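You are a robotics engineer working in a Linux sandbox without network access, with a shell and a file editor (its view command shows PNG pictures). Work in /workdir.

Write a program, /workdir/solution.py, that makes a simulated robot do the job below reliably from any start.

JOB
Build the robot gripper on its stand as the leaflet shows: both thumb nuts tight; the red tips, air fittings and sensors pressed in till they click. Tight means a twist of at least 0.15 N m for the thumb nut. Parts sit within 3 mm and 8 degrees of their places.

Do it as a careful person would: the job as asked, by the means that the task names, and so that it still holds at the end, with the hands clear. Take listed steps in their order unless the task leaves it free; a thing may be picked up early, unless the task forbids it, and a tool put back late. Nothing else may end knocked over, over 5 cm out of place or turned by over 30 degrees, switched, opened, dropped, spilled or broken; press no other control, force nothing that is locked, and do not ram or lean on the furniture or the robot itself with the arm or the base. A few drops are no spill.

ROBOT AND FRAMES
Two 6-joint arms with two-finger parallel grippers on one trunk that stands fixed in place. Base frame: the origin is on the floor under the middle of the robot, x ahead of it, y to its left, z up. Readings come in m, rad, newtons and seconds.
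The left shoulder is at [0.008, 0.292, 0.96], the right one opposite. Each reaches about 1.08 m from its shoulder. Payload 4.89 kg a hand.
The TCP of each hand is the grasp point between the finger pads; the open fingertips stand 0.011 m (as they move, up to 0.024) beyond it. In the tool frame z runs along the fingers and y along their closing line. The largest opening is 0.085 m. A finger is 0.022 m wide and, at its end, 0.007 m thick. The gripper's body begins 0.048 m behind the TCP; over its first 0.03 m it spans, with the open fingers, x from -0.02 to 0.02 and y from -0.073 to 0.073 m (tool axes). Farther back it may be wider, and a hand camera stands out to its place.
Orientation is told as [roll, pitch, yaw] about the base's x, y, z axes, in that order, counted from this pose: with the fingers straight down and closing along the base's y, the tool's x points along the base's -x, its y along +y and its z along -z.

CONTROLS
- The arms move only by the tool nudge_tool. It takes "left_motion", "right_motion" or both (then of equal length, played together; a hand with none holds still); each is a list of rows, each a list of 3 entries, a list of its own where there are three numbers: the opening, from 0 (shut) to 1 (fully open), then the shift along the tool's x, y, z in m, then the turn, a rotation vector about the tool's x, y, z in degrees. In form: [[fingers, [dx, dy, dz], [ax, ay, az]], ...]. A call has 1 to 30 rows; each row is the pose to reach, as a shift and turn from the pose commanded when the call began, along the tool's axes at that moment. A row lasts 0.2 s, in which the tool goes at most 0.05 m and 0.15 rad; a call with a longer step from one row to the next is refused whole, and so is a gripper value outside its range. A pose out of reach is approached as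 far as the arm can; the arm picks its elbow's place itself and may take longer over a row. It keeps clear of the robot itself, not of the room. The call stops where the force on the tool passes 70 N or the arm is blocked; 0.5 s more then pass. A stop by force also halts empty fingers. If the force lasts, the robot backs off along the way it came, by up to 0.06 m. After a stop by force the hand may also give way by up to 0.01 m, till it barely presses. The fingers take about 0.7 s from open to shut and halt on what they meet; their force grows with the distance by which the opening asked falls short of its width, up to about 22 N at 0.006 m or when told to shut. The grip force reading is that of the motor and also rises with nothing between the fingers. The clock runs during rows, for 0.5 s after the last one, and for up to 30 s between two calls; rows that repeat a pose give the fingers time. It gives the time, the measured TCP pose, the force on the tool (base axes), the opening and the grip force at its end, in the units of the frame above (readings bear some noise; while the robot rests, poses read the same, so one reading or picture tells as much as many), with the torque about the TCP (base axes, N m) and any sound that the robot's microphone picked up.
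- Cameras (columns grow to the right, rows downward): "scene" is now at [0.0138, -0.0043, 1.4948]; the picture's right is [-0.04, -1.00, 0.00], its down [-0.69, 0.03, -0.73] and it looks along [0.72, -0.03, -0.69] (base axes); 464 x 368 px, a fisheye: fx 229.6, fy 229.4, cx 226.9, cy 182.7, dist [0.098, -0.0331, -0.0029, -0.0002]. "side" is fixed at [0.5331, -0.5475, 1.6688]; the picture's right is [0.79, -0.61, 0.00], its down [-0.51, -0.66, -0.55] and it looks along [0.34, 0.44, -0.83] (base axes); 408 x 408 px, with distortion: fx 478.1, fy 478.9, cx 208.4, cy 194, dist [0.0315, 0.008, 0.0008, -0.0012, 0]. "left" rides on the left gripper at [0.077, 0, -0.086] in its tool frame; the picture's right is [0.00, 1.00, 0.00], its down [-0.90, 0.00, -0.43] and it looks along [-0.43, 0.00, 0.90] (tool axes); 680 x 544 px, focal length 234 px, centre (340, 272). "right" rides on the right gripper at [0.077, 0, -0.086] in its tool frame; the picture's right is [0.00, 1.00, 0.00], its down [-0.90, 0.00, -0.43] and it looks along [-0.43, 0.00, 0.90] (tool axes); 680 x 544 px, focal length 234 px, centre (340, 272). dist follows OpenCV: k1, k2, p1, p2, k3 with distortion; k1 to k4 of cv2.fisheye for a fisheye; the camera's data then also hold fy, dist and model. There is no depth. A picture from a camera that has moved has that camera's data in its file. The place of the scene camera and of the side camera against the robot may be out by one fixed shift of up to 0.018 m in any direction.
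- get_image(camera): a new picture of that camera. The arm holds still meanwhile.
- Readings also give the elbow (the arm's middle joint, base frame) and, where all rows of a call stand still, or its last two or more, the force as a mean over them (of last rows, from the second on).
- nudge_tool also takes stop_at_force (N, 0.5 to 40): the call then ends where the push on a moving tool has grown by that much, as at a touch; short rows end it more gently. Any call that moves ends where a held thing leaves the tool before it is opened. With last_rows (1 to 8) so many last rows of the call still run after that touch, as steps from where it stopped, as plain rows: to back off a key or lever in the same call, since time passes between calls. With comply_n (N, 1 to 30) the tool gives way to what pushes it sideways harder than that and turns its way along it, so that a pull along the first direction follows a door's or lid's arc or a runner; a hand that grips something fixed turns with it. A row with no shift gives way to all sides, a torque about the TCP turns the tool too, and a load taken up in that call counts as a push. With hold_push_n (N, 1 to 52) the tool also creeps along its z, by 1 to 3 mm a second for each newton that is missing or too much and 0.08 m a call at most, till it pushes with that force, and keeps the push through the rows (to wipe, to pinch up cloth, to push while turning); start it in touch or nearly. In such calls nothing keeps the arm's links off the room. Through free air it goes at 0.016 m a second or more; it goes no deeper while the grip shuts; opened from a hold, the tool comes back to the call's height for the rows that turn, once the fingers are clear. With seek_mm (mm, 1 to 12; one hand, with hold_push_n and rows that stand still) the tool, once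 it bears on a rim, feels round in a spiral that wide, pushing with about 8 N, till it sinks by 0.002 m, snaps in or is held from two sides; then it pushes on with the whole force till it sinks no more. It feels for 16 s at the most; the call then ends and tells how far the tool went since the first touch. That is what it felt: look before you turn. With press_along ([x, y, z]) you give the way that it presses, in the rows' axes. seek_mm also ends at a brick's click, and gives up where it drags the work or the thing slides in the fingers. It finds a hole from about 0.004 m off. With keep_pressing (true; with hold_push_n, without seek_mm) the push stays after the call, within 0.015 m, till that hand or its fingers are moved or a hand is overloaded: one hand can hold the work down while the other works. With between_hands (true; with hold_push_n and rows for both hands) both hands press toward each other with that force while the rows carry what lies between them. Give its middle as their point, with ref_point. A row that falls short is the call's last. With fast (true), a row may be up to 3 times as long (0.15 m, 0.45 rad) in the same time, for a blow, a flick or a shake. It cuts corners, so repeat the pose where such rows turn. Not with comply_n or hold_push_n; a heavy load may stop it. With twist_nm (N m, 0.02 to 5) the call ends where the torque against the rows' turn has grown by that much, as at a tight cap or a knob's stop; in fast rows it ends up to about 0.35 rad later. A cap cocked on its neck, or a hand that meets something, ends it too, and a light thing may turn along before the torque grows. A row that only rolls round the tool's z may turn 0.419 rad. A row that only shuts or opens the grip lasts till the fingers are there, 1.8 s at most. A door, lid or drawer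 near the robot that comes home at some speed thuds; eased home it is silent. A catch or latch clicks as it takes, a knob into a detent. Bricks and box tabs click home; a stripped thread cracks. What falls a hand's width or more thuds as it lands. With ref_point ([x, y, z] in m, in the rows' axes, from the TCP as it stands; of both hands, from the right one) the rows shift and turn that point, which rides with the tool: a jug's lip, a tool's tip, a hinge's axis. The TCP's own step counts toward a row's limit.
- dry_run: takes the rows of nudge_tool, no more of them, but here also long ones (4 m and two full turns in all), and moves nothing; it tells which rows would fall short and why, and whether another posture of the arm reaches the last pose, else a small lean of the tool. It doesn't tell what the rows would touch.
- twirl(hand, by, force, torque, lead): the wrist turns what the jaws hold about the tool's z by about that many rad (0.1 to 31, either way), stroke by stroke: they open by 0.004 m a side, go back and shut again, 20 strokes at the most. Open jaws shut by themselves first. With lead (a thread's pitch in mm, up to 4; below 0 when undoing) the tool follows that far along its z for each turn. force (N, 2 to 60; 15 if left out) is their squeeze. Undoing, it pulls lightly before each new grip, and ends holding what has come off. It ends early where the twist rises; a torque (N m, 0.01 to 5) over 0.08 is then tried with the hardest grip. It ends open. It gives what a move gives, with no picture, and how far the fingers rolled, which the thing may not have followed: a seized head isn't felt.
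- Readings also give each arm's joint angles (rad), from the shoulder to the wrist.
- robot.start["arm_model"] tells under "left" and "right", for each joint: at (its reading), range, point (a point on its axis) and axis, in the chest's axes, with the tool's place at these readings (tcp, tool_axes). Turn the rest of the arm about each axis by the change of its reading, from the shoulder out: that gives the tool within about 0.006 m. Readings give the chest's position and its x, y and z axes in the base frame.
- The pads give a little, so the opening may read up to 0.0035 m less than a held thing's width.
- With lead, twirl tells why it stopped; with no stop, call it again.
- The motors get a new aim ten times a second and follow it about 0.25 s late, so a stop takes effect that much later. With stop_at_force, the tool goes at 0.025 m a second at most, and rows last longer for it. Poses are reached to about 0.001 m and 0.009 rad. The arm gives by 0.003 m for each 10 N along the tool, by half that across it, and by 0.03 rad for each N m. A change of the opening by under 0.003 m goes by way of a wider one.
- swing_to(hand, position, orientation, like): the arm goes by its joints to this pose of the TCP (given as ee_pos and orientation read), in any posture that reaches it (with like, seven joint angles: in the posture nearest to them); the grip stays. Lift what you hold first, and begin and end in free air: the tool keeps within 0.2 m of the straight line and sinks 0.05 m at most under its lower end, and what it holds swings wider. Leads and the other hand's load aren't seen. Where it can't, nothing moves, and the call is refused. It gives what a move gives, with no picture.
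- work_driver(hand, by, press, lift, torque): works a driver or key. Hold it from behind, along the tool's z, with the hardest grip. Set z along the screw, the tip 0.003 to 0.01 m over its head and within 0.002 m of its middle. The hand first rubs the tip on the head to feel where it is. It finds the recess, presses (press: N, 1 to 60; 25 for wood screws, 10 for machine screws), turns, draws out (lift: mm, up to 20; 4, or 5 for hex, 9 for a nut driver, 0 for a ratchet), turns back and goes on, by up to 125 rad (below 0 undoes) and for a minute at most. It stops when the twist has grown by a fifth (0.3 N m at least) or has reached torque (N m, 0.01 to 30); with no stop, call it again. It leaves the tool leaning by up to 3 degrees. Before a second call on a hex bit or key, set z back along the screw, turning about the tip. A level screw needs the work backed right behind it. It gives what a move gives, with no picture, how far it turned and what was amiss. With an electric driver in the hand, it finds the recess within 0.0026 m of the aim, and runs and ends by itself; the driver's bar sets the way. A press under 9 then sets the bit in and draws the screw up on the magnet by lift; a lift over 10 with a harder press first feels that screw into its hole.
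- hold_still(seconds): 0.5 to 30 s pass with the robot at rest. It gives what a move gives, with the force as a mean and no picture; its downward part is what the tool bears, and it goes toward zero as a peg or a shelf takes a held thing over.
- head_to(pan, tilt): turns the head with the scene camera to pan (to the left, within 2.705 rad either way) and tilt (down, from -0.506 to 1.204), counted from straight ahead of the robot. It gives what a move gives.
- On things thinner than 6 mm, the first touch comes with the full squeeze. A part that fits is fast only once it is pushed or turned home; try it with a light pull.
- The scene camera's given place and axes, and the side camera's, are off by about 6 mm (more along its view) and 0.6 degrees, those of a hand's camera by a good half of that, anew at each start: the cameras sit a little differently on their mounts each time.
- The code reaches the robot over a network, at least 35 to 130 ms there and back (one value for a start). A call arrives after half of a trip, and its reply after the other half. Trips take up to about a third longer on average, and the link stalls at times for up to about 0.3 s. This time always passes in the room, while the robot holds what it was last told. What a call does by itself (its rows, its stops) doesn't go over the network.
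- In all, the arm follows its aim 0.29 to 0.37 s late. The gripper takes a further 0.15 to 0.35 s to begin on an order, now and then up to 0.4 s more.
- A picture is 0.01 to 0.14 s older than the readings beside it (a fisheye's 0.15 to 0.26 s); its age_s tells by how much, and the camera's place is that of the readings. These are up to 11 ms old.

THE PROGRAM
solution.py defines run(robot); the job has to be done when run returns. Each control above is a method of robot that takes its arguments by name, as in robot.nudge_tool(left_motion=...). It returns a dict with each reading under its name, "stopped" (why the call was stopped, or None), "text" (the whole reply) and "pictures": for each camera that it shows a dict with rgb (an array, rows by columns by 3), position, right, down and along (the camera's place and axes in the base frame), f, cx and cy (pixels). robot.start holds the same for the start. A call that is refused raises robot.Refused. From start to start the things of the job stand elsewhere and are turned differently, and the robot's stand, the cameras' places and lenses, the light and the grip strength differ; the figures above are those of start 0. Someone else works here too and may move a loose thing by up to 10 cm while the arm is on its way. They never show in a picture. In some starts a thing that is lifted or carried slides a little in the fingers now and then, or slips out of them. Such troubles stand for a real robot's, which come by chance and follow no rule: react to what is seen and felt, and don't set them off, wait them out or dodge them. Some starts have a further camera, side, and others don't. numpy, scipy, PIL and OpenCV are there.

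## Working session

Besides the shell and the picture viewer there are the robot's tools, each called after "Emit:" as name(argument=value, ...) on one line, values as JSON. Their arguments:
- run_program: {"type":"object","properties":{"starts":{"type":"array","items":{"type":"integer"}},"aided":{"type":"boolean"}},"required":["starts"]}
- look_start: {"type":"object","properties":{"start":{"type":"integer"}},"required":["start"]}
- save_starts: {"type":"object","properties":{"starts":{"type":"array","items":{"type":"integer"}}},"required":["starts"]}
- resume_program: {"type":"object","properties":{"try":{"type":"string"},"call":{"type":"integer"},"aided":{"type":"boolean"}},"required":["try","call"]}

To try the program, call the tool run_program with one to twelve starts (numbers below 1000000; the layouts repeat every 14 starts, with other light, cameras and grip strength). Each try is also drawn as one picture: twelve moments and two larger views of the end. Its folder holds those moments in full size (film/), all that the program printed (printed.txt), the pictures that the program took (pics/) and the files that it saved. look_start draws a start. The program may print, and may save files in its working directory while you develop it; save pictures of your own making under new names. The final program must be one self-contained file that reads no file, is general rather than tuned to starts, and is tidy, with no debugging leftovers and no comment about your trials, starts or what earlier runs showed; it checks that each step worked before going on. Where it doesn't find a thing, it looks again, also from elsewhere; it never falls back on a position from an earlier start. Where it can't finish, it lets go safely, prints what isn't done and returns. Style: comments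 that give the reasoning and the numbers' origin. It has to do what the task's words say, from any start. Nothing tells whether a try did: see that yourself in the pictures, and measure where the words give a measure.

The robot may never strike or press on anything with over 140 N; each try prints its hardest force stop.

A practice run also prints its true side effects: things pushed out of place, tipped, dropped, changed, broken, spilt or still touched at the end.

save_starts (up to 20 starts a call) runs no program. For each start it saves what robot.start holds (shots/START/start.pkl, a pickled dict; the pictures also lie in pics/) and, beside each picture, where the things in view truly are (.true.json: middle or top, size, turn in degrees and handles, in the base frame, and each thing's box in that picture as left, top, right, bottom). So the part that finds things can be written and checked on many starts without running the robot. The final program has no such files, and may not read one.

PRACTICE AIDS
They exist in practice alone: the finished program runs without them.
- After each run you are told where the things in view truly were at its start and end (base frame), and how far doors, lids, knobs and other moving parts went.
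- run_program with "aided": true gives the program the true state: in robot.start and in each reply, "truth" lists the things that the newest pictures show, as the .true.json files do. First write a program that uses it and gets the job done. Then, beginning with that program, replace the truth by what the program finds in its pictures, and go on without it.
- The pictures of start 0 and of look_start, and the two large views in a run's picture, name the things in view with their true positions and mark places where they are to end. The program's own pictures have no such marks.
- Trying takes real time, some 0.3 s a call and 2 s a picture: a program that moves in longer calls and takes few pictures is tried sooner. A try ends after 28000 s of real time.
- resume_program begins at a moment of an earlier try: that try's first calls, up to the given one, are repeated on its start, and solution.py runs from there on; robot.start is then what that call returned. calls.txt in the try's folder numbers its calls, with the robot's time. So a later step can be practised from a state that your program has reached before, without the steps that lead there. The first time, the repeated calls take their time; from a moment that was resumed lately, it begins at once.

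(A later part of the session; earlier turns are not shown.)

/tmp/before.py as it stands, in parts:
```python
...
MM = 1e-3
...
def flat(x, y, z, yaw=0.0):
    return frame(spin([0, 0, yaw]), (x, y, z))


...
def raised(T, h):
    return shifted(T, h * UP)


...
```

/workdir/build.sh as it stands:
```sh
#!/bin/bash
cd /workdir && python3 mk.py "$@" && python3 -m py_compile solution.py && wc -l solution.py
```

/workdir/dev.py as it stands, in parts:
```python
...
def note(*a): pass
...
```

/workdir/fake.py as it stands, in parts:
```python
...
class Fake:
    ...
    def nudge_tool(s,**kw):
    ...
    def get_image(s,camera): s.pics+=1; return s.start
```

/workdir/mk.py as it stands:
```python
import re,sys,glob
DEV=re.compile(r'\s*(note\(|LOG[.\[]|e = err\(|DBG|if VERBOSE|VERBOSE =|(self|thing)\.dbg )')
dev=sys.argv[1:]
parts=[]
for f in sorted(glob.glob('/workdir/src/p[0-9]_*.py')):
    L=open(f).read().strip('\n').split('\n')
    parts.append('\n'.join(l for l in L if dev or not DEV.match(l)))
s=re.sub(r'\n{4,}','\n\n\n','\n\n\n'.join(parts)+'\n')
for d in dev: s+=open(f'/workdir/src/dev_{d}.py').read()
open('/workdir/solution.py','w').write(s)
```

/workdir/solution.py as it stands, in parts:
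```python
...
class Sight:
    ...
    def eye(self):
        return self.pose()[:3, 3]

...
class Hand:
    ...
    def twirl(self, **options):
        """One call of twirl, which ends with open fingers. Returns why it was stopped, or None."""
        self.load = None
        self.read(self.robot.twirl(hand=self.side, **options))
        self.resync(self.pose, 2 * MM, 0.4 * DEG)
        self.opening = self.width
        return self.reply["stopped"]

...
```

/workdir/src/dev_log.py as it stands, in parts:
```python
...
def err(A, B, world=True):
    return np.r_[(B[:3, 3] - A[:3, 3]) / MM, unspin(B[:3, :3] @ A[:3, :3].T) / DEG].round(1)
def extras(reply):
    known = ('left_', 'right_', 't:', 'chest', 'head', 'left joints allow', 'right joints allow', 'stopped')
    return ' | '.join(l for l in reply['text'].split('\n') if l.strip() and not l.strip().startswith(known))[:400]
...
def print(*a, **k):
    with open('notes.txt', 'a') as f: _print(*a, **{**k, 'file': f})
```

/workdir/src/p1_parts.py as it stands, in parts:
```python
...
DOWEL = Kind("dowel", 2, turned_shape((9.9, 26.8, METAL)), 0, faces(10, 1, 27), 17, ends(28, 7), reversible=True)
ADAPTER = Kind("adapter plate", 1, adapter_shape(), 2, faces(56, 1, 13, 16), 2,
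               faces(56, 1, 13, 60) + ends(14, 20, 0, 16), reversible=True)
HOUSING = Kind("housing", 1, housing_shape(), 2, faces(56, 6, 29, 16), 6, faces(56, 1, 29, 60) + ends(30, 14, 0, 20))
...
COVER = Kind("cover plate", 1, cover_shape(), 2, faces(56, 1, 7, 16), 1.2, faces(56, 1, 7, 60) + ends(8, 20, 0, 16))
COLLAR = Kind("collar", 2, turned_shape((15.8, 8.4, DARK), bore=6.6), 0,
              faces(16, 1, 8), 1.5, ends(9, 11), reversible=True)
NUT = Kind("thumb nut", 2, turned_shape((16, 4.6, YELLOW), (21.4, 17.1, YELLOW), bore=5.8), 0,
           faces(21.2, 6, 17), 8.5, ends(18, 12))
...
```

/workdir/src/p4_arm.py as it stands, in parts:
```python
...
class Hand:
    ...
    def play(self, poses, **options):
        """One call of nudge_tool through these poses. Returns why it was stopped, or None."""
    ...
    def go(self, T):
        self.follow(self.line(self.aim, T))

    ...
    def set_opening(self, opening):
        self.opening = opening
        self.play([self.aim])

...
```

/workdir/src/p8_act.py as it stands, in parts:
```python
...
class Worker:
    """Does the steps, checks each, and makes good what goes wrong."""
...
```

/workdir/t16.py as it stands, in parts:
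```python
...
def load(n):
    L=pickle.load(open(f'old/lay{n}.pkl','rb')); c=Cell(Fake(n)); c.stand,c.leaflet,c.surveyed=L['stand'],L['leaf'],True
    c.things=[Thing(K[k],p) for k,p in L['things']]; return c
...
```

View /workdir/runs/023_start41/film.png

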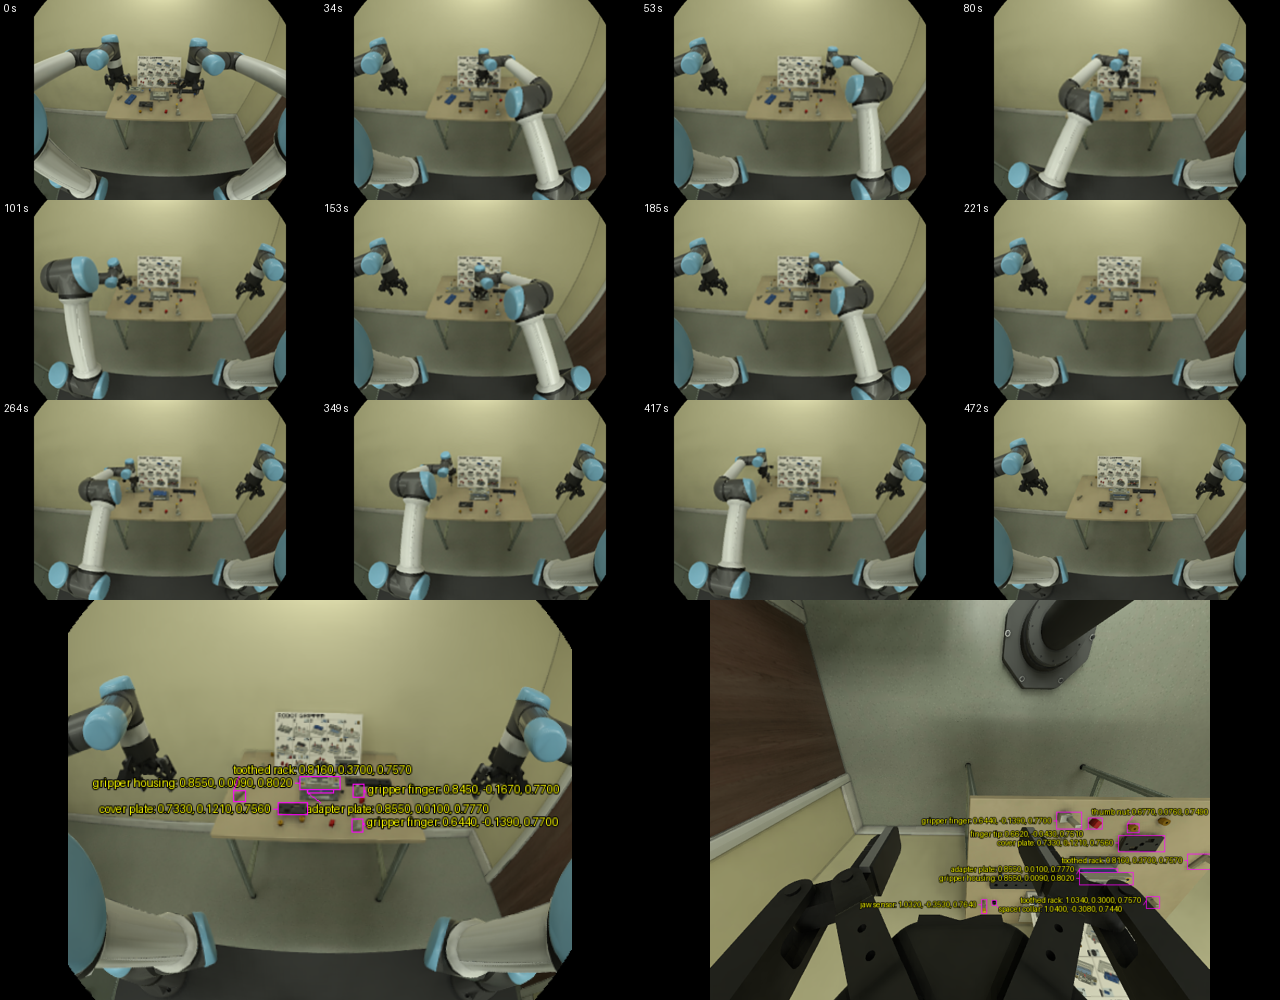

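```bash
cd /workdir && ls old/ | tr '\n' ' '; echo; grep -l "twirl" runs/0{0,1}*/solution.py | tr '\n' ' '; echo; for f in $(grep -l "twirl\|twist" runs/00*/printed.txt runs/01[0-4]*/printed.txt runs/01[0-4]*/notes.txt 2>/dev/null); do echo "== $f"; grep "twirl\|twist\|nut\|torque" $f | cut -c1-240 | head -24; done | head -150
```

```text
bad1.pkl bad2.pkl c1.py c2.py e1.py e2.py e3.py e4.py e5.py lay0.pkl lay1.pkl lay10.pkl lay11.pkl lay13.pkl lay2.pkl lay3.pkl lay5.pkl lay6.pkl lay7.pkl lay8.pkl lay9.pkl leaf.py m3.py o1.txt o2.txt prof s1.py src_ctx3 src_ctx4 src_ctx5 src_ctx6 src_ctx7 src_ctx8 t13.out t16.out 
runs/011_start7/solution.py runs/012_start7/solution.py runs/013_start7/solution.py runs/014_start1/solution.py runs/014_start10/solution.py runs/014_start3/solution.py runs/014_start7/solution.py runs/016_start1/solution.py runs/016_start10/solution.py runs/016_start5/solution.py runs/016_start7/solution.py runs/017_start0/solution.py runs/017_start1/solution.py runs/017_start6/solution.py runs/017_start7/solution.py runs/018_start1/solution.py runs/018_start12/solution.py runs/018_start4/solution.py runs/018_start8/solution.py runs/019_start1/solution.py runs/019_start12/solution.py runs/019_start3/solution.py runs/019_start4/solution.py 
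== runs/014_start3/notes.txt
[243] == thumb nut left True 0.02 (0.0, 0.0, 0.0) 6.5
[255] twirl None [ -0.4  -0.1   3.2   0.8   1.2 170.1] 31.7 [0.02, 0.04, -0.02] fingers rolled: 19.024 | strokes: 7
[256] twirl None [  0.9   0.3   1.1   1.    0.2 169.8] 31.7 [-0.01, -0.01, -0.04] fingers rolled: 15.708 | strokes: 6
[257] twirl the twist at the wrist rose to the torque asked for [   0.1    1.     0.1   -0.6   -0.4 -117.9] 31.7 [-0.02, -0.02, -0.03] fingers rolled: 4.416 | strokes: 6
[261] == thumb nut left True 0.02 (0.0, 0.0, 0.0) 6.5
[273] twirl None [  1.    0.6   2.6   1.    0.  170.4] 31.6 [0.02, 0.02, -0.01] fingers rolled: 19.024 | strokes: 7
[274] twirl None [  0.7   0.3  -0.2   0.7  -0.8 170.8] 31.6 [0.02, 0.01, 0.02] fingers rolled: 15.708 | strokes: 6
[275] twirl the twist at the wrist rose to the torque asked for [  -0.2    1.4   -1.1    0.3    0.9 -114.2] 31.6 [0.0, -0.05, 0.04] fingers rolled: 4.433 | strokes: 7
== runs/014_start7/notes.txt
[234] == thumb nut right True 0.04 (0.0, 0.0, 0.0) 6.5
[247] twirl None [  -0.4   -0.6    3.3   -0.6    0.6 -149.9] 31.9 [0.02, 0.0, 0.01] fingers rolled: 18.326 | strokes: 7
[248] twirl None [  -0.3   -0.7    1.6    0.3    0.5 -149.3] 31.9 [-0.01, 0.03, 0.02] fingers rolled: 15.708 | strokes: 6
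[249] twirl the twist at the wrist rose to the torque asked for [  0.5  -0.2   0.8   0.1   0.3 -45.1] 31.9 [0.0, 0.01, -0.01] fingers rolled: 4.433 | strokes: 4
[253] == thumb nut left True 0.01 (0.0, 0.0, 0.0) 6.5
[266] twirl None [  -0.3   -0.2    2.9    0.1    0.2 -140.2] 32.0 [0.03, 0.02, -0.01] fingers rolled: 18.151 | strokes: 7
[267] twirl None [  -1.1   -0.8    2.2   -0.2   -0.7 -140.2] 32.0 [0.04, 0.04, 0.06] fingers rolled: 15.708 | strokes: 6
[268] twirl the twist at the wrist rose to the torque asked for [ 1.9 -0.7  0.6 -0.4 -0.9 -1.7] 32.6 [0.01, -0.02, -0.01] fingers rolled: 9.704 | strokes: 8
```

```bash
cd /workdir && for r in 011_start7 012_start7 013_start7; do echo == $r; ls runs/$r | tr '\n' ' '; grep -n "twirl(" runs/$r/solution.py | cut -c1-200; grep -i "twirl\|twist\|nut" runs/$r/printed.txt | cut -c1-260 | head -30; done; grep -n "twirl(" runs/01[4-9]*/solution.py | grep -v "def \|robot.twirl" | cut -c1-170 | awk -F: '!s[$3$4]++'; for r in 016 017; do grep -h "twirl\|twist\|static" runs/${r}_start7/notes.txt | cut -c1-220 | head -14; done; tail -40 runs/015*/solution.py | head -60
```

```text
== 011_start7
calls.txt film film.png log.pkl pics printed.txt solution.py 1365:                    hand.read(self.cell.robot.twirl(hand=hand.side, by=31, torque=0.3, lead=1))
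== 012_start7
calls.txt film film.png log.pkl pics printed.txt solution.py 1400:                    hand.read(self.cell.robot.twirl(hand=hand.side, by=31, torque=0.3, lead=1))
== 013_start7
calls.txt film film.png log.pkl pics printed.txt solution.py 1403:                    hand.read(self.cell.robot.twirl(hand=hand.side, by=31, torque=0.3, lead=1))
runs/016_start1/solution.py:1546:            stopped = hand.twirl(by=31, torque=TIGHT, lead=1)
runs/017_start0/solution.py:1568:            stopped = hand.twirl(by=31, torque=0.07, lead=1)
[301] twirl None [684.3 111.9 868.4] 32.0 [0.01, -0.01, -0.02] fingers rolled: 18.326 | strokes: 7
[302] twirl None [684.5 112.  864.6] 32.0 [-0.01, -0.02, -0.01] fingers rolled: 15.708 | strokes: 6
[303] twirl None [684.5 112.1 863.4] 32.0 [0.01, 0.03, 0.01] fingers rolled: 13.561 | strokes: 7
[304] twirl the twist at the wrist rose to the torque asked for [684.3 112.  862.3] 32.0 [0.0, -0.03, 0.03] fingers rolled: 9.512 | strokes: 8
[330] twirl None [751.1 178.  867.1] 32.0 [0.03, 0.0, 0.0] fingers rolled: 18.151 | strokes: 7
[331] twirl None [750.9 178.1 864.5] 32.0 [-0.02, 0.01, 0.0] fingers rolled: 15.708 | strokes: 6
[332] twirl the twist at the wrist rose to the torque asked for [751.  178.2 863.8] 32.5 [0.0, 0.0, -0.01] fingers rolled: 4.503 | strokes: 4
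[275] twirl None [   0.    -0.1    0.1    0.4    0.4 -149.4] 32.1 fingers rolled: 18.326 | strokes: 7
[278] twirl None [  -0.3   -0.1   -0.8    1.     0.3 -150.1] 32.1 fingers rolled: 18.326 | strokes: 7
[281] twirl the twist at the wrist rose to the torque asked for [ 0.2  0.1  2.9 -0.1  0.1  7. ] 32.1 fingers rolled: 0.681 | strokes: 2
[285] twist stopped in row 16: the torque grew by the amount asked; the commanded pose is now the measured one [  0.8   0.2  -0.3  -0.2   0.  -41.8] 20.6 [-0.5  0.4  1.3] [-0.01 -0.02 -0.11] 
[290] twirl the twist at the wrist rose to the torque asked for [-0.2  0.   1.9 -0.2  0.  -0.9] 32.0 fingers rolled: 0.0 | strokes: 2
[294] twist stopped in row 5: the torque grew by the amount asked; the commanded pose is now the measured one [ 0.2 -0.1 -0.1 -0.2 -0.  -9.9] 20.7 [-1.   0.3 -0.3] [-0.02  0.   -0.13] 
[299] twirl the twist at the wrist rose to the torque asked for [-0.2  0.   1.9 -0.2  0.  -0.1] 32.1 fingers rolled: 0.0 | strokes: 2
[303] twist stopped in row 5: the torque grew by the amount asked; the commanded pose is now the measured one [  0.    0.   -0.2  -0.2  -0.  -10.3] 20.9 [-0.8  0.8  0.2] [ 0.02 -0.01 -0.1 ] 
[308] twirl the twist at the wrist rose to the torque asked for [-0.1  0.2  2.7 -0.2  0.  -0.7] 32.3 fingers rolled: 0.0 | strokes: 2
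[312] twist stopped in row 5: the torque grew by the amount asked; the commanded pose is now the measured one [ -0.2  -0.6  -0.    0.    0.  -10.2] 20.6 [-1.3 -0.2  0.2] [ 0.01  0.   -0.09] 
[317] twirl the twist at the wrist rose to the torque asked for [-0.3 -0.4  2.5 -0.  -0.  -0.1] 31.9 fingers rolled: 0.0 | strokes: 2
[321] twist stopped in row 5: the torque grew by the amount asked; the commanded pose is now the measured one [ -0.3  -0.2   0.3   0.    0.  -10.3] 20.8 [ 0.3 -0.2 -0.1] [-0.01 -0.02 -0.1 ] 
[326] twirl the twist at the wrist rose to the torque asked for [-0.3 -0.1  2.9 -0.1 -0.1 -0.6] 31.9 fingers rolled: 0.0 | strokes: 2
[330] twist stopped in row 5: the torque grew by the amount asked; the commanded pose is now the measured one [  0.1   0.2  -0.3  -0.    0.2 -10.4] 20.9 [-0.9  1.  -0.6] [ 0.   -0.02 -0.11] 
import numpy as np
from scipy.spatial.transform import Rotation as Rot
np.set_printoptions(suppress=True,precision=1,linewidth=170)
D=np.diag([-1.,1,-1])
def run(robot):
    out=open('notes.txt','w')
    def pose(r):
        T=np.eye(4); T[:3,:3]=Rot.from_euler('xyz',r['right_orientation']).as_matrix()@D; T[:3,3]=r['right_ee_pos']; return T
    aim=pose(robot.start)
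    def show(n,r):
        T=pose(r); print(n,round(r['t'],1),(T[:3,3]-aim[:3,3])*1e3,np.degrees(Rot.from_matrix(T[:3,:3]@aim[:3,:3].T).as_rotvec()),r.get('stopped'),file=out,flush=True)
    def go(n,d,rows,rep,w=(0,0,0),**k):
        nonlocal aim
        d=np.array(d)*1e-3; w=np.array(w,float)
        R=[[1,(d*i/rows).tolist(),(w*i/rows).tolist()] for i in range(1,rows+1)]; R+=R[-1:]*rep
        r=robot.nudge_tool(right_motion=R,**k); S=np.eye(4); S[:3,3]=d; S[:3,:3]=Rot.from_rotvec(np.radians(w)).as_matrix(); aim=aim@S; show(n,r); return r
    go('down',[0,0,80],3,3)
    for rep in (0,1,2):
        go(f'40 rep{rep}',[0,0,-40],1,rep); r=robot.get_image(camera='right')
        if 'right_ee_pos' in r: show('  img',r)
        else: print(list(r),file=out)
        show('  hold',robot.hold_still(seconds=1)); go('  zero',[0,0,0],1,0)
        go(f'40 back rep{rep}',[0,0,40],1,rep); show('  hold',robot.hold_still(seconds=1)); go('  zero',[0,0,0],1,0)
    for rep in (0,1,2,1,2):
        go(f'long rep{rep}',[-280,-60,20],7,rep,(0,0,50)); show('  hold',robot.hold_still(seconds=1))
        S=np.eye(4); S[:3,3]=[-280,-60,20]; S[:3,:3]=Rot.from_rotvec(np.radians([0,0,50])).as_matrix()
        go(f'back rep{rep}',np.linalg.inv(S)[:3,3],7,rep,(0,0,-50)); show('  hold',robot.hold_still(seconds=1))
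    go('out',[-280,0,20],7,2)
    for i in range(8): go('step .4',[.4,0,0],1,0)
    for i in range(4): go('slow',[0,0,10*(-1)**i],2,0,stop_at_force=6)
    for i in range(4): go('slow rep',[0,0,10*(-1)**i],2,1,stop_at_force=6)
    print(robot.nudge_tool.__doc__, robot.nudge_tool(right_motion=[[1,[0,0,0],[0,0,0]]])['pictures'].keys(),file=out)
```

```bash
cd /workdir && python3 - <<'EOF'
import pickle
L=pickle.load(open('runs/023_start54/log.pkl','rb'))
import numpy as np
for k,v in L['truth'].items():
    n=[t for t in v if 'nut' in t['name'] and t['centre'][2]>.8]
    if n: print(k,L['views'][k]['t'] if k<len(L['views']) else None,[(t['centre'],t['yaw']) for t in n]); last=n[0]
print(last)
EOF
sed -n '244,262p' runs/023_start54/calls.txt; grep -h "^\[[0-9]*\] shut" runs/023_start{54,49,48,45,44}/notes.txt | awk '{print $NF}' | tr '\n' ' ' | cut -c1-900
```

```text
58 848.5 [([0.856, 0.107, 0.864], 124.0)]
59 1178.5 [([0.855, 0.107, 0.84], 100.0)]
60 1181.1 [([0.855, 0.107, 0.84], 100.0)]
61 1186.1 [([0.855, 0.107, 0.84], 100.0)]
62 1188.9 [([0.855, 0.107, 0.84], 100.0)]
63 1190.8 [([0.855, 0.107, 0.84], 100.0)]
64 1201.2 [([0.855, 0.107, 0.84], 100.0)]
65 1438.3 [([0.855, 0.107, 0.84], 91.0)]
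66 1440.0 [([0.855, 0.107, 0.84], 91.0)]
67 1443.3 [([0.855, 0.107, 0.84], 91.0)]
68 1445.8 [([0.855, 0.107, 0.84], 91.0)]
69 1448.4 [([0.855, 0.107, 0.84], 91.0)]
70 1452.7 [([0.855, 0.107, 0.84], 91.0)]
71 1666.5 [([0.855, 0.107, 0.84], 88.0)]
72 1668.3 [([0.855, 0.107, 0.84], 88.0)]
73 1671.5 [([0.855, 0.107, 0.84], 88.0)]
74 1674.0 [([0.855, 0.107, 0.84], 88.0)]
75 1676.5 [([0.855, 0.107, 0.84], 88.0)]
76 1680.8 [([0.855, 0.107, 0.84], 88.0)]
77 1700.0 [([0.855, 0.107, 0.84], 88.0)]
78 1714.3 [([0.855, 0.107, 0.84], 88.0)]
79 1716.2 [([0.855, 0.107, 0.84], 88.0)]
80 1721.4 [([0.855, 0.107, 0.84], 88.0)]
81 1724.4 [([0.855, 0.107, 0.84], 88.0)]
82 1726.3 [([0.855, 0.107, 0.84], 88.0)]
83 1736.9 [([0.855, 0.107, 0.84], 88.0)]
84 1773.4 [([0.855, 0.107, 0.84], 88.0)]
85 1786.0 [([0.855, 0.107, 0.84], 88.0)]
86 1787.9 [([0.855, 0.107, 0.84], 88.0)]
87 1793.1 [([0.855, 0.107, 0.84], 88.0)]
88 1796.1 [([0.855, 0.107, 0.84], 88.0)]
89 1798.0 [([0.855, 0.107, 0.84], 88.0)]
90 1808.6 [([0.855, 0.107, 0.84], 88.0)]
91 1842.4 [([0.855, 0.107, 0.84], 88.0)]
92 1856.3 [([0.855, 0.107, 0.84], 88.0)]
93 1859.0 [([0.855, 0.107, 0.84], 88.0)]
94 1862.3 [([0.855, 0.107, 0.84], 88.0)]
95 1865.9 [([0.855, 0.107, 0.84], 88.0)]
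96 1871.2 [([0.855, 0.107, 0.84], 88.0)]
97 1873.7 [([0.855, 0.107, 0.84], 88.0)]
98 1909.3 [([0.855, 0.107, 0.84], 88.0)]
99 1923.3 [([0.855, 0.107, 0.84], 88.0)]
100 1925.0 [([0.855, 0.107, 0.84], 88.0)]
101 1928.2 [([0.855, 0.107, 0.84], 88.0)]
102 1930.7 [([0.855, 0.107, 0.84], 88.0)]
103 1933.3 [([0.855, 0.107, 0.84], 88.0)]
104 1937.5 [([0.855, 0.107, 0.84], 88.0)]
105 1975.3 [([0.855, 0.107, 0.84], 88.0)]
106 1988.6 [([0.855, 0.107, 0.84], 88.0)]
107 1992.5 [([0.855, 0.107, 0.84], 88.0)]
108 1995.3 [([0.855, 0.107, 0.84], 88.0)]
109 1998.3 [([0.855, 0.107, 0.84], 88.0)]
110 2002.2 [([0.855, 0.107, 0.84], 88.0)]
111 2014.3 [([0.855, 0.107, 0.84], 88.0)]
112 2053.8 [([0.855, 0.107, 0.84], 88.0)]
113 2067.7 [([0.855, 0.107, 0.84], 88.0)]
114 2070.0 [([0.855, 0.107, 0.84], 88.0)]
115 2072.7 [([0.855, 0.107, 0.84], 88.0)]
116 2081.3 [([0.855, 0.107, 0.84], 88.0)]
117 2085.4 [([0.855, 0.107, 0.84], 88.0)]
118 2088.5 [([0.855, 0.107, 0.84], 88.0)]
{'name': 'thumb nut', 'centre': [0.855, 0.107, 0.84], 'size': [0.021, 0.021, 0.018], 'yaw': 88.0, 'tilt': 0, 'foot_top_z': [0.831, 0.849]}
244 494.6 s nudge_tool
245 496.2 s nudge_tool
246 498.0 s nudge_tool
247 498.9 s nudge_tool
248 567.4 s twirl
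249 568.3 s nudge_tool
250 573.0 s nudge_tool
251 639.3 s twirl
252 640.2 s nudge_tool
253 644.9 s nudge_tool
254 659.4 s twirl
255 660.3 s nudge_tool
256 661.8 s nudge_tool
257 663.1 s nudge_tool
258 667.1 s nudge_tool
259 668.4 s nudge_tool
260 669.7 s nudge_tool
261 671.0 s nudge_tool
262 672.3 s nudge_tool
21.1 21.1 18.9 19.8 20.6 17.8 17.1 19.0 20.2 18.5 18.4 18.3 20.8 20.5 21.0 20.4 21.3 20.3 22.2 21.6 20.5 20.3 20.2 19.8 20.5 17.9 16.8 19.2 19.8 19.5 20.6 20.1 17.1 18.9 21.6 21.7 21.6 22.0 21.7 21.3 22.1 21.5 21.9 37.5 37.6 34.5 35.1 33.5 28.3 33.8 32.0 36.4 35.4 32.0 31.5 0.1 31.9 33.9 35.4 37.7 36.2 31.6 29.8 34.4 29.4 30.9 44.9 44.5 40.6 40.9 41.9 38.1 35.9 39.1 42.9 33.0 39.0 35.6 38.5 38.8 37.6 35.2 41.7 43.6 41.0 43.1 36.4 37.5 26.1 31.0 30.8 29.6 28.9 28.0 26.8 25.6 27.0 29.1 26.2 29.5 27.5 25.9 25.3 23.8 26.4 27.8 29.7 29.9 28.8 27.4 30.7 29.0 28.4 26.9 23.8 25.0 
```

```bash
cd /workdir && cat > nut_exp.py <<'EOF'
import numpy as np
from scipy.spatial.transform import Rotation as Rot
np.set_printoptions(suppress=True,precision=2,linewidth=170)
D=np.diag([-1.,1,-1])
def run(robot):
    out=open('notes.txt','w'); S={'r':robot.start}
    side=min(('left','right'),key=lambda s:robot.start[s+'_ee_pos'][2])
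    def pose():
        r=S['r']; T=np.eye(4); T[:3,:3]=Rot.from_euler('xyz',r[side+'_orientation']).as_matrix()@D; T[:3,3]=r[side+'_ee_pos']; return T
    def nudge(rows,**k): S['r']=robot.nudge_tool(**{side+'_motion':rows},**k); return S['r']
    def yaw():
        r=robot.get_image(camera=side); return [(t['centre'],t['yaw']) for t in r['truth'] if 'nut' in t['name'] and t['centre'][2]>.8]
    def show(*a): print(*a,'|',(S['r']['stopped'] or '')[:40],'hand',round(np.degrees(S['r'][side+'_orientation'][2])),'tq',S['r'][side+'_wrist_torque'][2],'w',S['r'][side+'_width'],'g',S['r'][side+'_grip_force'],yaw(),file=out,flush=True)
    H=pose(); H[2,3]-=.0024; O=.031/.085
    show('start')
    def home():
        nudge([[O,[0,0,0],[0,0,0]]]); X=np.linalg.inv(pose())@H; w=np.degrees(Rot.from_matrix(X[:3,:3]).as_rotvec()); n=max(1,int(np.ceil(np.linalg.norm(w)/8)))
        nudge([[O,(X[:3,3]*min(1,i/n)).tolist(),(w*min(1,i/n)).tolist()] for i in range(1,n+3)]); nudge([[0,[0,0,0],[0,0,0]]])
    def turn(step,n,**k): nudge([[0,[0,0,0],[0,0,float(np.degrees(step*i))]] for i in range(1,n+1)],**k)
    for thr in (.08,.1,.12,.14,.16,.18,.2):
        home(); turn(.02,30,twist_nm=thr); show('thr',thr)
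    for step,n in ((.05,26),(.1,13),(.2,7),(.4,4),(.4,4)):
        home(); turn(step,n); show('speed',step)
    for k in (dict(torque=.2),dict(torque=.3),dict(torque=.3,force=60)):
        home(); S['r']=robot.twirl(hand=side,by=4,lead=1,**k); show('twirl',k,[l for l in S['r']['text'].split('\n') if 'rolled' in l or 'strokes' in l])
    for thr in (.1,.14,.18,.22):
        home(); turn(-.02,30,twist_nm=thr); show('undo',thr)
EOF
cp nut_exp.py solution.py
```

```text
(no output)
```

Emit:
resume_program(try="023_start54", call=254, aided=true)

```text
start 54: the program ran to its end; ended at 854 s after 96 calls; force stops 1, the hardest at 72 N; side effects: gr nut1 is still touched; picture: runs/024_start54/film.png
truly, at the start (base frame, m): adapter plate middle [0.847, 0.206, 0.747], turned -96.0 degrees; gripper housing middle [0.785, 0.32, 0.758], turned -1.0 degrees; pinion middle [0.94, 0.433, 0.75], turned 109.0 degrees; cover plate middle [0.696, 0.117, 0.756], turned -105.0 degrees; short dowel middle [0.871, -0.173, 0.754], turned -60.0 degrees; toothed rack middle [0.743, 0.417, 0.757], turned 11.0 degrees; spacer collar middle [1.023, -0.295, 0.744], turned -44.0 degrees; gripper finger middle [0.828, -0.166, 0.77], turned -18.0 degrees; short dowel middle [0.858, -0.038, 0.754], turned 72.0 degrees; toothed rack middle [0.872, 0.43, 0.757], turned -137.0 degrees; spacer collar middle [0.792, 0.005, 0.744], turned 44.0 degrees; gripper finger middle [0.942, 0.109, 0.77], turned -157.0 degrees; thumb nut middle [0.678, -0.195, 0.749], turned 110.0 degrees; finger tip middle [0.635, -0.146, 0.751], turned -62.0 degrees; air fitting middle [0.67, -0.074, 0.759], turned -151.0 degrees; jaw sensor middle [0.641, -0.255, 0.764], turned 133.0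 degrees
truly, at the end (base frame, m): adapter plate middle [0.855, 0.06, 0.784], turned -90.0 degrees; gripper housing middle [0.785, 0.32, 0.758], turned -1.0 degrees; pinion middle [0.94, 0.433, 0.75], turned 109.0 degrees; cover plate middle [0.696, 0.117, 0.756], turned -105.0 degrees; short dowel middle [0.863, 0.088, 0.775], turned -54.0 degrees; toothed rack middle [0.743, 0.417, 0.757], turned 11.0 degrees; spacer collar middle [1.023, -0.295, 0.744], turned -44.0 degrees; gripper finger middle [0.828, -0.166, 0.77], turned -18.0 degrees; short dowel middle [0.855, 0.038, 0.768], turned 60.0 degrees; toothed rack middle [0.872, 0.43, 0.757], turned -137.0 degrees; spacer collar middle [0.855, 0.013, 0.792], turned 42.0 degrees; gripper finger middle [0.942, 0.109, 0.77], turned -157.0 degrees; thumb nut middle [0.678, -0.195, 0.749], turned 110.0 degrees; finger tip middle [0.635, -0.146, 0.751], turned -62.0 degrees; air fitting middle [0.67, -0.074, 0.759], turned -151.0 degrees; jaw sensor middle [0.641, -0.255, 0.764], turned 133.0 degrees
```

```bash
cd /workdir && wc -l solution.py && cat runs/024_start54/notes.txt | cut -c1-160 | head -5; grep -n "def tighten" -A32 src/p8_act.py
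```

```text
27 solution.py
start | the twist at the wrist rose to the torqu hand 5 tq 0.02 w 0.0318 g 0.1 []
thr 0.08 | stopped in row 3 (left hand): the torque hand 4 tq -0.11 w 0.0204 g 20.7 []
thr 0.1 | stopped in row 3 (left hand): the torque hand 3 tq -0.02 w 0.0203 g 20.7 []
thr 0.12 | stopped in row 3 (left hand): the torque hand 3 tq -0.14 w 0.0207 g 20.8 []
thr 0.14 | stopped in row 5 (left hand): the torque hand 1 tq 0.0 w 0.0207 g 20.5 []
140:    def tighten(self, hand, seat, grip):
141-        """Spins a nut down till it seats, then twists it tight. Returns whether the wrist, at rest, bore
142-        that twist. The hand creeps upward as it twirls, so each round begins at a set height."""
143-        def tool_at(turn, height):
144-            return raised(seat @ flat(0, 0, 0, turn) @ grip.pose, NUT.free - grip.corners[:, 2].min() + height)
145-
146-        hand.load = None
147-        for _ in range(8):
148-            hand.set_opening(grip.width + 10 * MM)
149-            hand.go(tool_at(0, 2.5 * MM))       # one call takes the nut down by about 3 mm
150-            stopped = hand.twirl(by=31, torque=0.07, lead=1)
151-            note("twirl", stopped, err(tool_at(0, 0), hand.pose), hand.width / MM, extras(hand.reply))
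152-            if "shut on nothing" in (stopped or ""):
153-                return False
154-            if stopped:
155-                hand.set_opening(grip.width + 10 * MM)
156-                hand.go(tool_at(0.6, 0))
157-                hand.set_opening(0.0)
158-                # Short rows, since the arm stops a third of a second late.
159-                stopped = hand.play([tool_at(0.6 - 0.05 * i, 0) for i in range(1, 31)], twist_nm=TIGHT)
160-                note("twist", stopped, err(tool_at(0.6, 0), hand.pose), hand.width / MM, hand.force, hand.torque, extras(hand.reply))
161-                for turn in (0.07, 0.03, 0.03):     # after a stop the wrist springs back; it is wound up again
162-                    hand.play([hand.aim @ flat(0, 0, 0, turn)] * 3)
163-                    note("static", hand.torque, hand.force)
164-                    if hand.torque[2] > TIGHT:
165-                        break
166-                if hand.torque[2] > ENOUGH:
167-                    return True
168-        return False
169-
170-    def press(self, hand, thing, grip, high, force):
171-        """Presses on a part's top with the fingertips, from up to high over its place. Returns how
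172-        far over its place it then stands; that is below 0 if nothing was there."""
```

```bash
cd /workdir && cat > src/dev_nut.py <<'EOF'
_steps = leaflet_steps
def leaflet_steps(): return [s for s in _steps() if s.kind in (ADAPTER, HOUSING, COVER, COLLAR, NUT, DOWEL)]
Worker.clear_stand = lambda self: None
NTH = [0]
def _exp_tighten(self, hand, seat, grip):
    def tool_at(turn, height): return raised(seat @ flat(0, 0, 0, turn) @ grip.pose, NUT.free - grip.corners[:, 2].min() + height)
    def show(*a):
        r = hand.reply; tr = self.cell.robot.r.get_image(camera=hand.side)['truth']
        note('X', *a, '|', (r['stopped'] or '')[:36], 'hand', round(err(tool_at(0, 0), hand.pose)[5]), 'tq', hand.torque[2], 'w', hand.width / MM, 'g', r[hand.side + '_grip_force'],
             [(t['centre'][2], t['yaw']) for t in tr if 'nut' in t['name'] and norm(np.array(t['centre'][:2]) - seat[:2, 3]) < .01], extras(r))
    def home(turn=.6):
        hand.set_opening(grip.width + 10 * MM); hand.go(tool_at(turn, 0)); hand.set_opening(0.0)
    def turn(step, n, **k): hand.play([tool_at(.6 - step * i, 0) for i in range(1, n + 1)], **k)
    def spin_(step, n, **k): hand.play([hand.aim @ flat(0, 0, 0, step * i) for i in range(1, n + 1)], **k)
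    def twirl(**k):
        hand.set_opening(grip.width + 10 * MM); hand.go(tool_at(0, 0)); hand.twirl(by=4, lead=1, **k); show('twirl', k)
    hand.load = None
    for _ in range(8):
        hand.set_opening(grip.width + 10 * MM); hand.go(tool_at(0, 2.5 * MM))
        if hand.twirl(by=31, torque=0.07, lead=1): break
    show('seated'); NTH[0] += 1
    if NTH[0] == 1:
        for thr in (.08, .1, .12, .14, .16, .18, .2, .24, .28):
            home(); turn(.025, 30, twist_nm=thr); show('thr', thr)
        for step, n in ((.05, 26), (.1, 13), (.2, 7), (.4, 4)):
            home(); spin_(step, n); show('speed', step)
        twirl(torque=.2); twirl(torque=.3); twirl(torque=.3, force=60)
    else:
        twirl(torque=.16); twirl(torque=.2); twirl(torque=.25); twirl(torque=.3)
        home(); spin_(.05, 26); show('speed', .05)
        for thr in (.08, .12, .15, .18, .22):
            home(); turn(-.025, 30, twist_nm=thr); show('undo', thr)
    return True
Worker.tighten = _exp_tighten
EOF
./build.sh log exp cap nut
```

```text
2333 solution.py
```

Emit:
run_program(starts=[54,49,45], aided=true)

```text
start 54: the program ran to its end; ended at 1103 s after 372 calls; force stops 0; side effects: none; picture: runs/025_start54/film.png
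truly, at the start (base frame, m): adapter plate middle [0.847, 0.206, 0.747], turned -96.0 degrees; gripper housing middle [0.785, 0.32, 0.758], turned -1.0 degrees; pinion middle [0.94, 0.433, 0.75], turned 109.0 degrees; cover plate middle [0.696, 0.117, 0.756], turned -105.0 degrees; short dowel middle [0.871, -0.173, 0.754], turned -60.0 degrees; toothed rack middle [0.743, 0.417, 0.757], turned 11.0 degrees; spacer collar middle [1.023, -0.295, 0.744], turned -44.0 degrees; gripper finger middle [0.828, -0.166, 0.77], turned -18.0 degrees; short dowel middle [0.858, -0.038, 0.754], turned 72.0 degrees; toothed rack middle [0.872, 0.43, 0.757], turned -137.0 degrees; spacer collar middle [0.792, 0.005, 0.744], turned 44.0 degrees; gripper finger middle [0.942, 0.109, 0.77], turned -157.0 degrees; thumb nut middle [0.678, -0.195, 0.749], turned 110.0 degrees; finger tip middle [0.635, -0.146, 0.751], turned -62.0 degrees; air fitting middle [0.67, -0.074, 0.759], turned -151.0 degrees; jaw sensor middle [0.641, -0.255, 0.764], turned 133.0 degrees
truly, at the end (base frame, m): adapter plate middle [0.855, 0.06, 0.777], turned -90.0 degrees; gripper housing middle [0.855, 0.06, 0.802], turned -90.0 degrees; pinion middle [0.94, 0.433, 0.75], turned 109.0 degrees; cover plate middle [0.855, 0.06, 0.818], turned 90.0 degrees; short dowel middle [0.855, 0.082, 0.768], turned -30.0 degrees; toothed rack middle [0.743, 0.417, 0.757], turned 11.0 degrees; spacer collar middle [0.855, 0.107, 0.826], turned -15.0 degrees; gripper finger middle [0.828, -0.166, 0.77], turned -18.0 degrees; short dowel middle [0.855, 0.038, 0.768], turned 71.0 degrees; toothed rack middle [0.872, 0.43, 0.757], turned -137.0 degrees; spacer collar middle [0.855, 0.013, 0.826], turned 9.0 degrees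; gripper finger middle [0.942, 0.109, 0.77], turned -157.0 degrees; thumb nut middle [0.855, 0.107, 0.84], turned 133.0 degrees; finger tip middle [0.635, -0.146, 0.751], turned -62.0 degrees; air fitting middle [0.67, -0.074, 0.759], turned -151.0 degrees; jaw sensor middle [0.641, -0.255, 0.764], turned 133.0 degrees
UNDONE [] calls 344

start 49: the program ran to its end; ended at 1134 s after 385 calls; force stops 0; side effects: none; picture: runs/025_start49/film.png
truly, at the start (base frame, m): adapter plate middle [0.801, 0.272, 0.747], turned -120.0 degrees; gripper housing middle [0.919, 0.258, 0.758], turned -132.0 degrees; pinion middle [0.661, 0.377, 0.75], turned -15.0 degrees; cover plate middle [0.687, 0.304, 0.756], turned -136.0 degrees; short dowel middle [0.519, -0.013, 0.754], turned 54.0 degrees; toothed rack middle [0.747, 0.41, 0.757], turned 41.0 degrees; spacer collar middle [0.468, 0.088, 0.744], turned -16.0 degrees; gripper finger middle [0.578, -0.193, 0.77], turned -59.0 degrees; short dowel middle [0.589, -0.267, 0.754], turned -48.0 degrees; toothed rack middle [1.014, 0.235, 0.757], turned -161.0 degrees; spacer collar middle [0.814, 0.14, 0.744], turned -177.0 degrees; gripper finger middle [0.593, 0.259, 0.77], turned 23.0 degrees; thumb nut middle [0.539, 0.087, 0.749], turned -116.0 degrees; finger tip middle [0.457, -0.13, 0.751], turned 103.0 degrees; air fitting middle [0.623, 0.047, 0.759], turned -120.0 degrees; jaw sensor middle [0.486, -0.053, 0.764], turned -126.0 degrees
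truly, at the end (base frame, m): adapter plate middle [0.717, 0.145, 0.777], turned 45.0 degrees; gripper housing middle [0.718, 0.145, 0.802], turned -135.0 degrees; pinion middle [0.661, 0.377, 0.75], turned -15.0 degrees; cover plate middle [0.718, 0.146, 0.818], turned -135.0 degrees; short dowel middle [0.702, 0.129, 0.768], turned 69.0 degrees; toothed rack middle [0.747, 0.41, 0.757], turned 41.0 degrees; spacer collar middle [0.751, 0.179, 0.826], turned 9.0 degrees; gripper finger middle [0.578, -0.193, 0.77], turned -59.0 degrees; short dowel middle [0.733, 0.16, 0.768], turned -3.0 degrees; toothed rack middle [1.014, 0.235, 0.757], turned -161.0 degrees; spacer collar middle [0.684, 0.112, 0.826], turned 30.0 degrees; gripper finger middle [0.593, 0.259, 0.77], turned 23.0 degrees; thumb nut middle [0.751, 0.178, 0.84], turned -136.0 degrees; finger tip middle [0.457, -0.13, 0.751], turned 103.0 degrees; air fitting middle [0.623, 0.047, 0.759], turned -120.0 degrees; jaw sensor middle [0.486, -0.053, 0.764], turned -126.0 degrees
UNDONE [] calls 357

start 45: the program ran to its end; ended at 1125 s after 438 calls; force stops 0; side effects: none; picture: runs/025_start45/film.png
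truly, at the start (base frame, m): adapter plate middle [1.04, 0.487, 0.747], turned 63.0 degrees; gripper housing middle [0.903, 0.392, 0.758], turned -103.0 degrees; pinion middle [0.917, 0.524, 0.75], turned 79.0 degrees; cover plate middle [0.763, 0.327, 0.756], turned -61.0 degrees; short dowel middle [0.671, 0.017, 0.754], turned 103.0 degrees; toothed rack middle [0.677, 0.362, 0.757], turned 98.0 degrees; spacer collar middle [1.064, -0.103, 0.744], turned 9.0 degrees; gripper finger middle [0.684, 0.133, 0.77], turned -154.0 degrees; short dowel middle [0.94, 0.068, 0.754], turned -34.0 degrees; toothed rack middle [0.828, 0.534, 0.757], turned 7.0 degrees; spacer collar middle [0.73, -0.163, 0.744], turned -157.0 degrees; gripper finger middle [0.746, 0.184, 0.77], turned -127.0 degrees; thumb nut middle [0.748, 0.064, 0.749], turned 55.0 degrees; finger tip middle [0.797, -0.155, 0.751], turned 168.0 degrees; air fitting middle [0.859, -0.145, 0.759], turned 140.0 degrees; jaw sensor middle [0.881, -0.021, 0.764], turned -59.0 degrees
truly, at the end (base frame, m): adapter plate middle [0.856, 0.16, 0.777], turned 90.0 degrees; gripper housing middle [0.855, 0.161, 0.802], turned 90.0 degrees; pinion middle [0.917, 0.524, 0.75], turned 79.0 degrees; cover plate middle [0.854, 0.16, 0.818], turned -90.0 degrees; short dowel middle [0.855, 0.182, 0.768], turned 43.0 degrees; toothed rack middle [0.677, 0.362, 0.757], turned 98.0 degrees; spacer collar middle [0.856, 0.113, 0.826], turned -70.0 degrees; gripper finger middle [0.684, 0.133, 0.77], turned -154.0 degrees; short dowel middle [0.855, 0.138, 0.768], turned -139.0 degrees; toothed rack middle [0.828, 0.534, 0.757], turned 7.0 degrees; spacer collar middle [0.855, 0.206, 0.826], turned -127.0 degrees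; gripper finger middle [0.746, 0.184, 0.77], turned -127.0 degrees; thumb nut middle [0.855, 0.113, 0.84], turned 23.0 degrees; finger tip middle [0.797, -0.155, 0.751], turned 168.0 degrees; air fitting middle [0.859, -0.145, 0.759], turned 140.0 degrees; jaw sensor middle [0.881, -0.021, 0.764], turned -59.0 degrees
UNDONE [] calls 410
```

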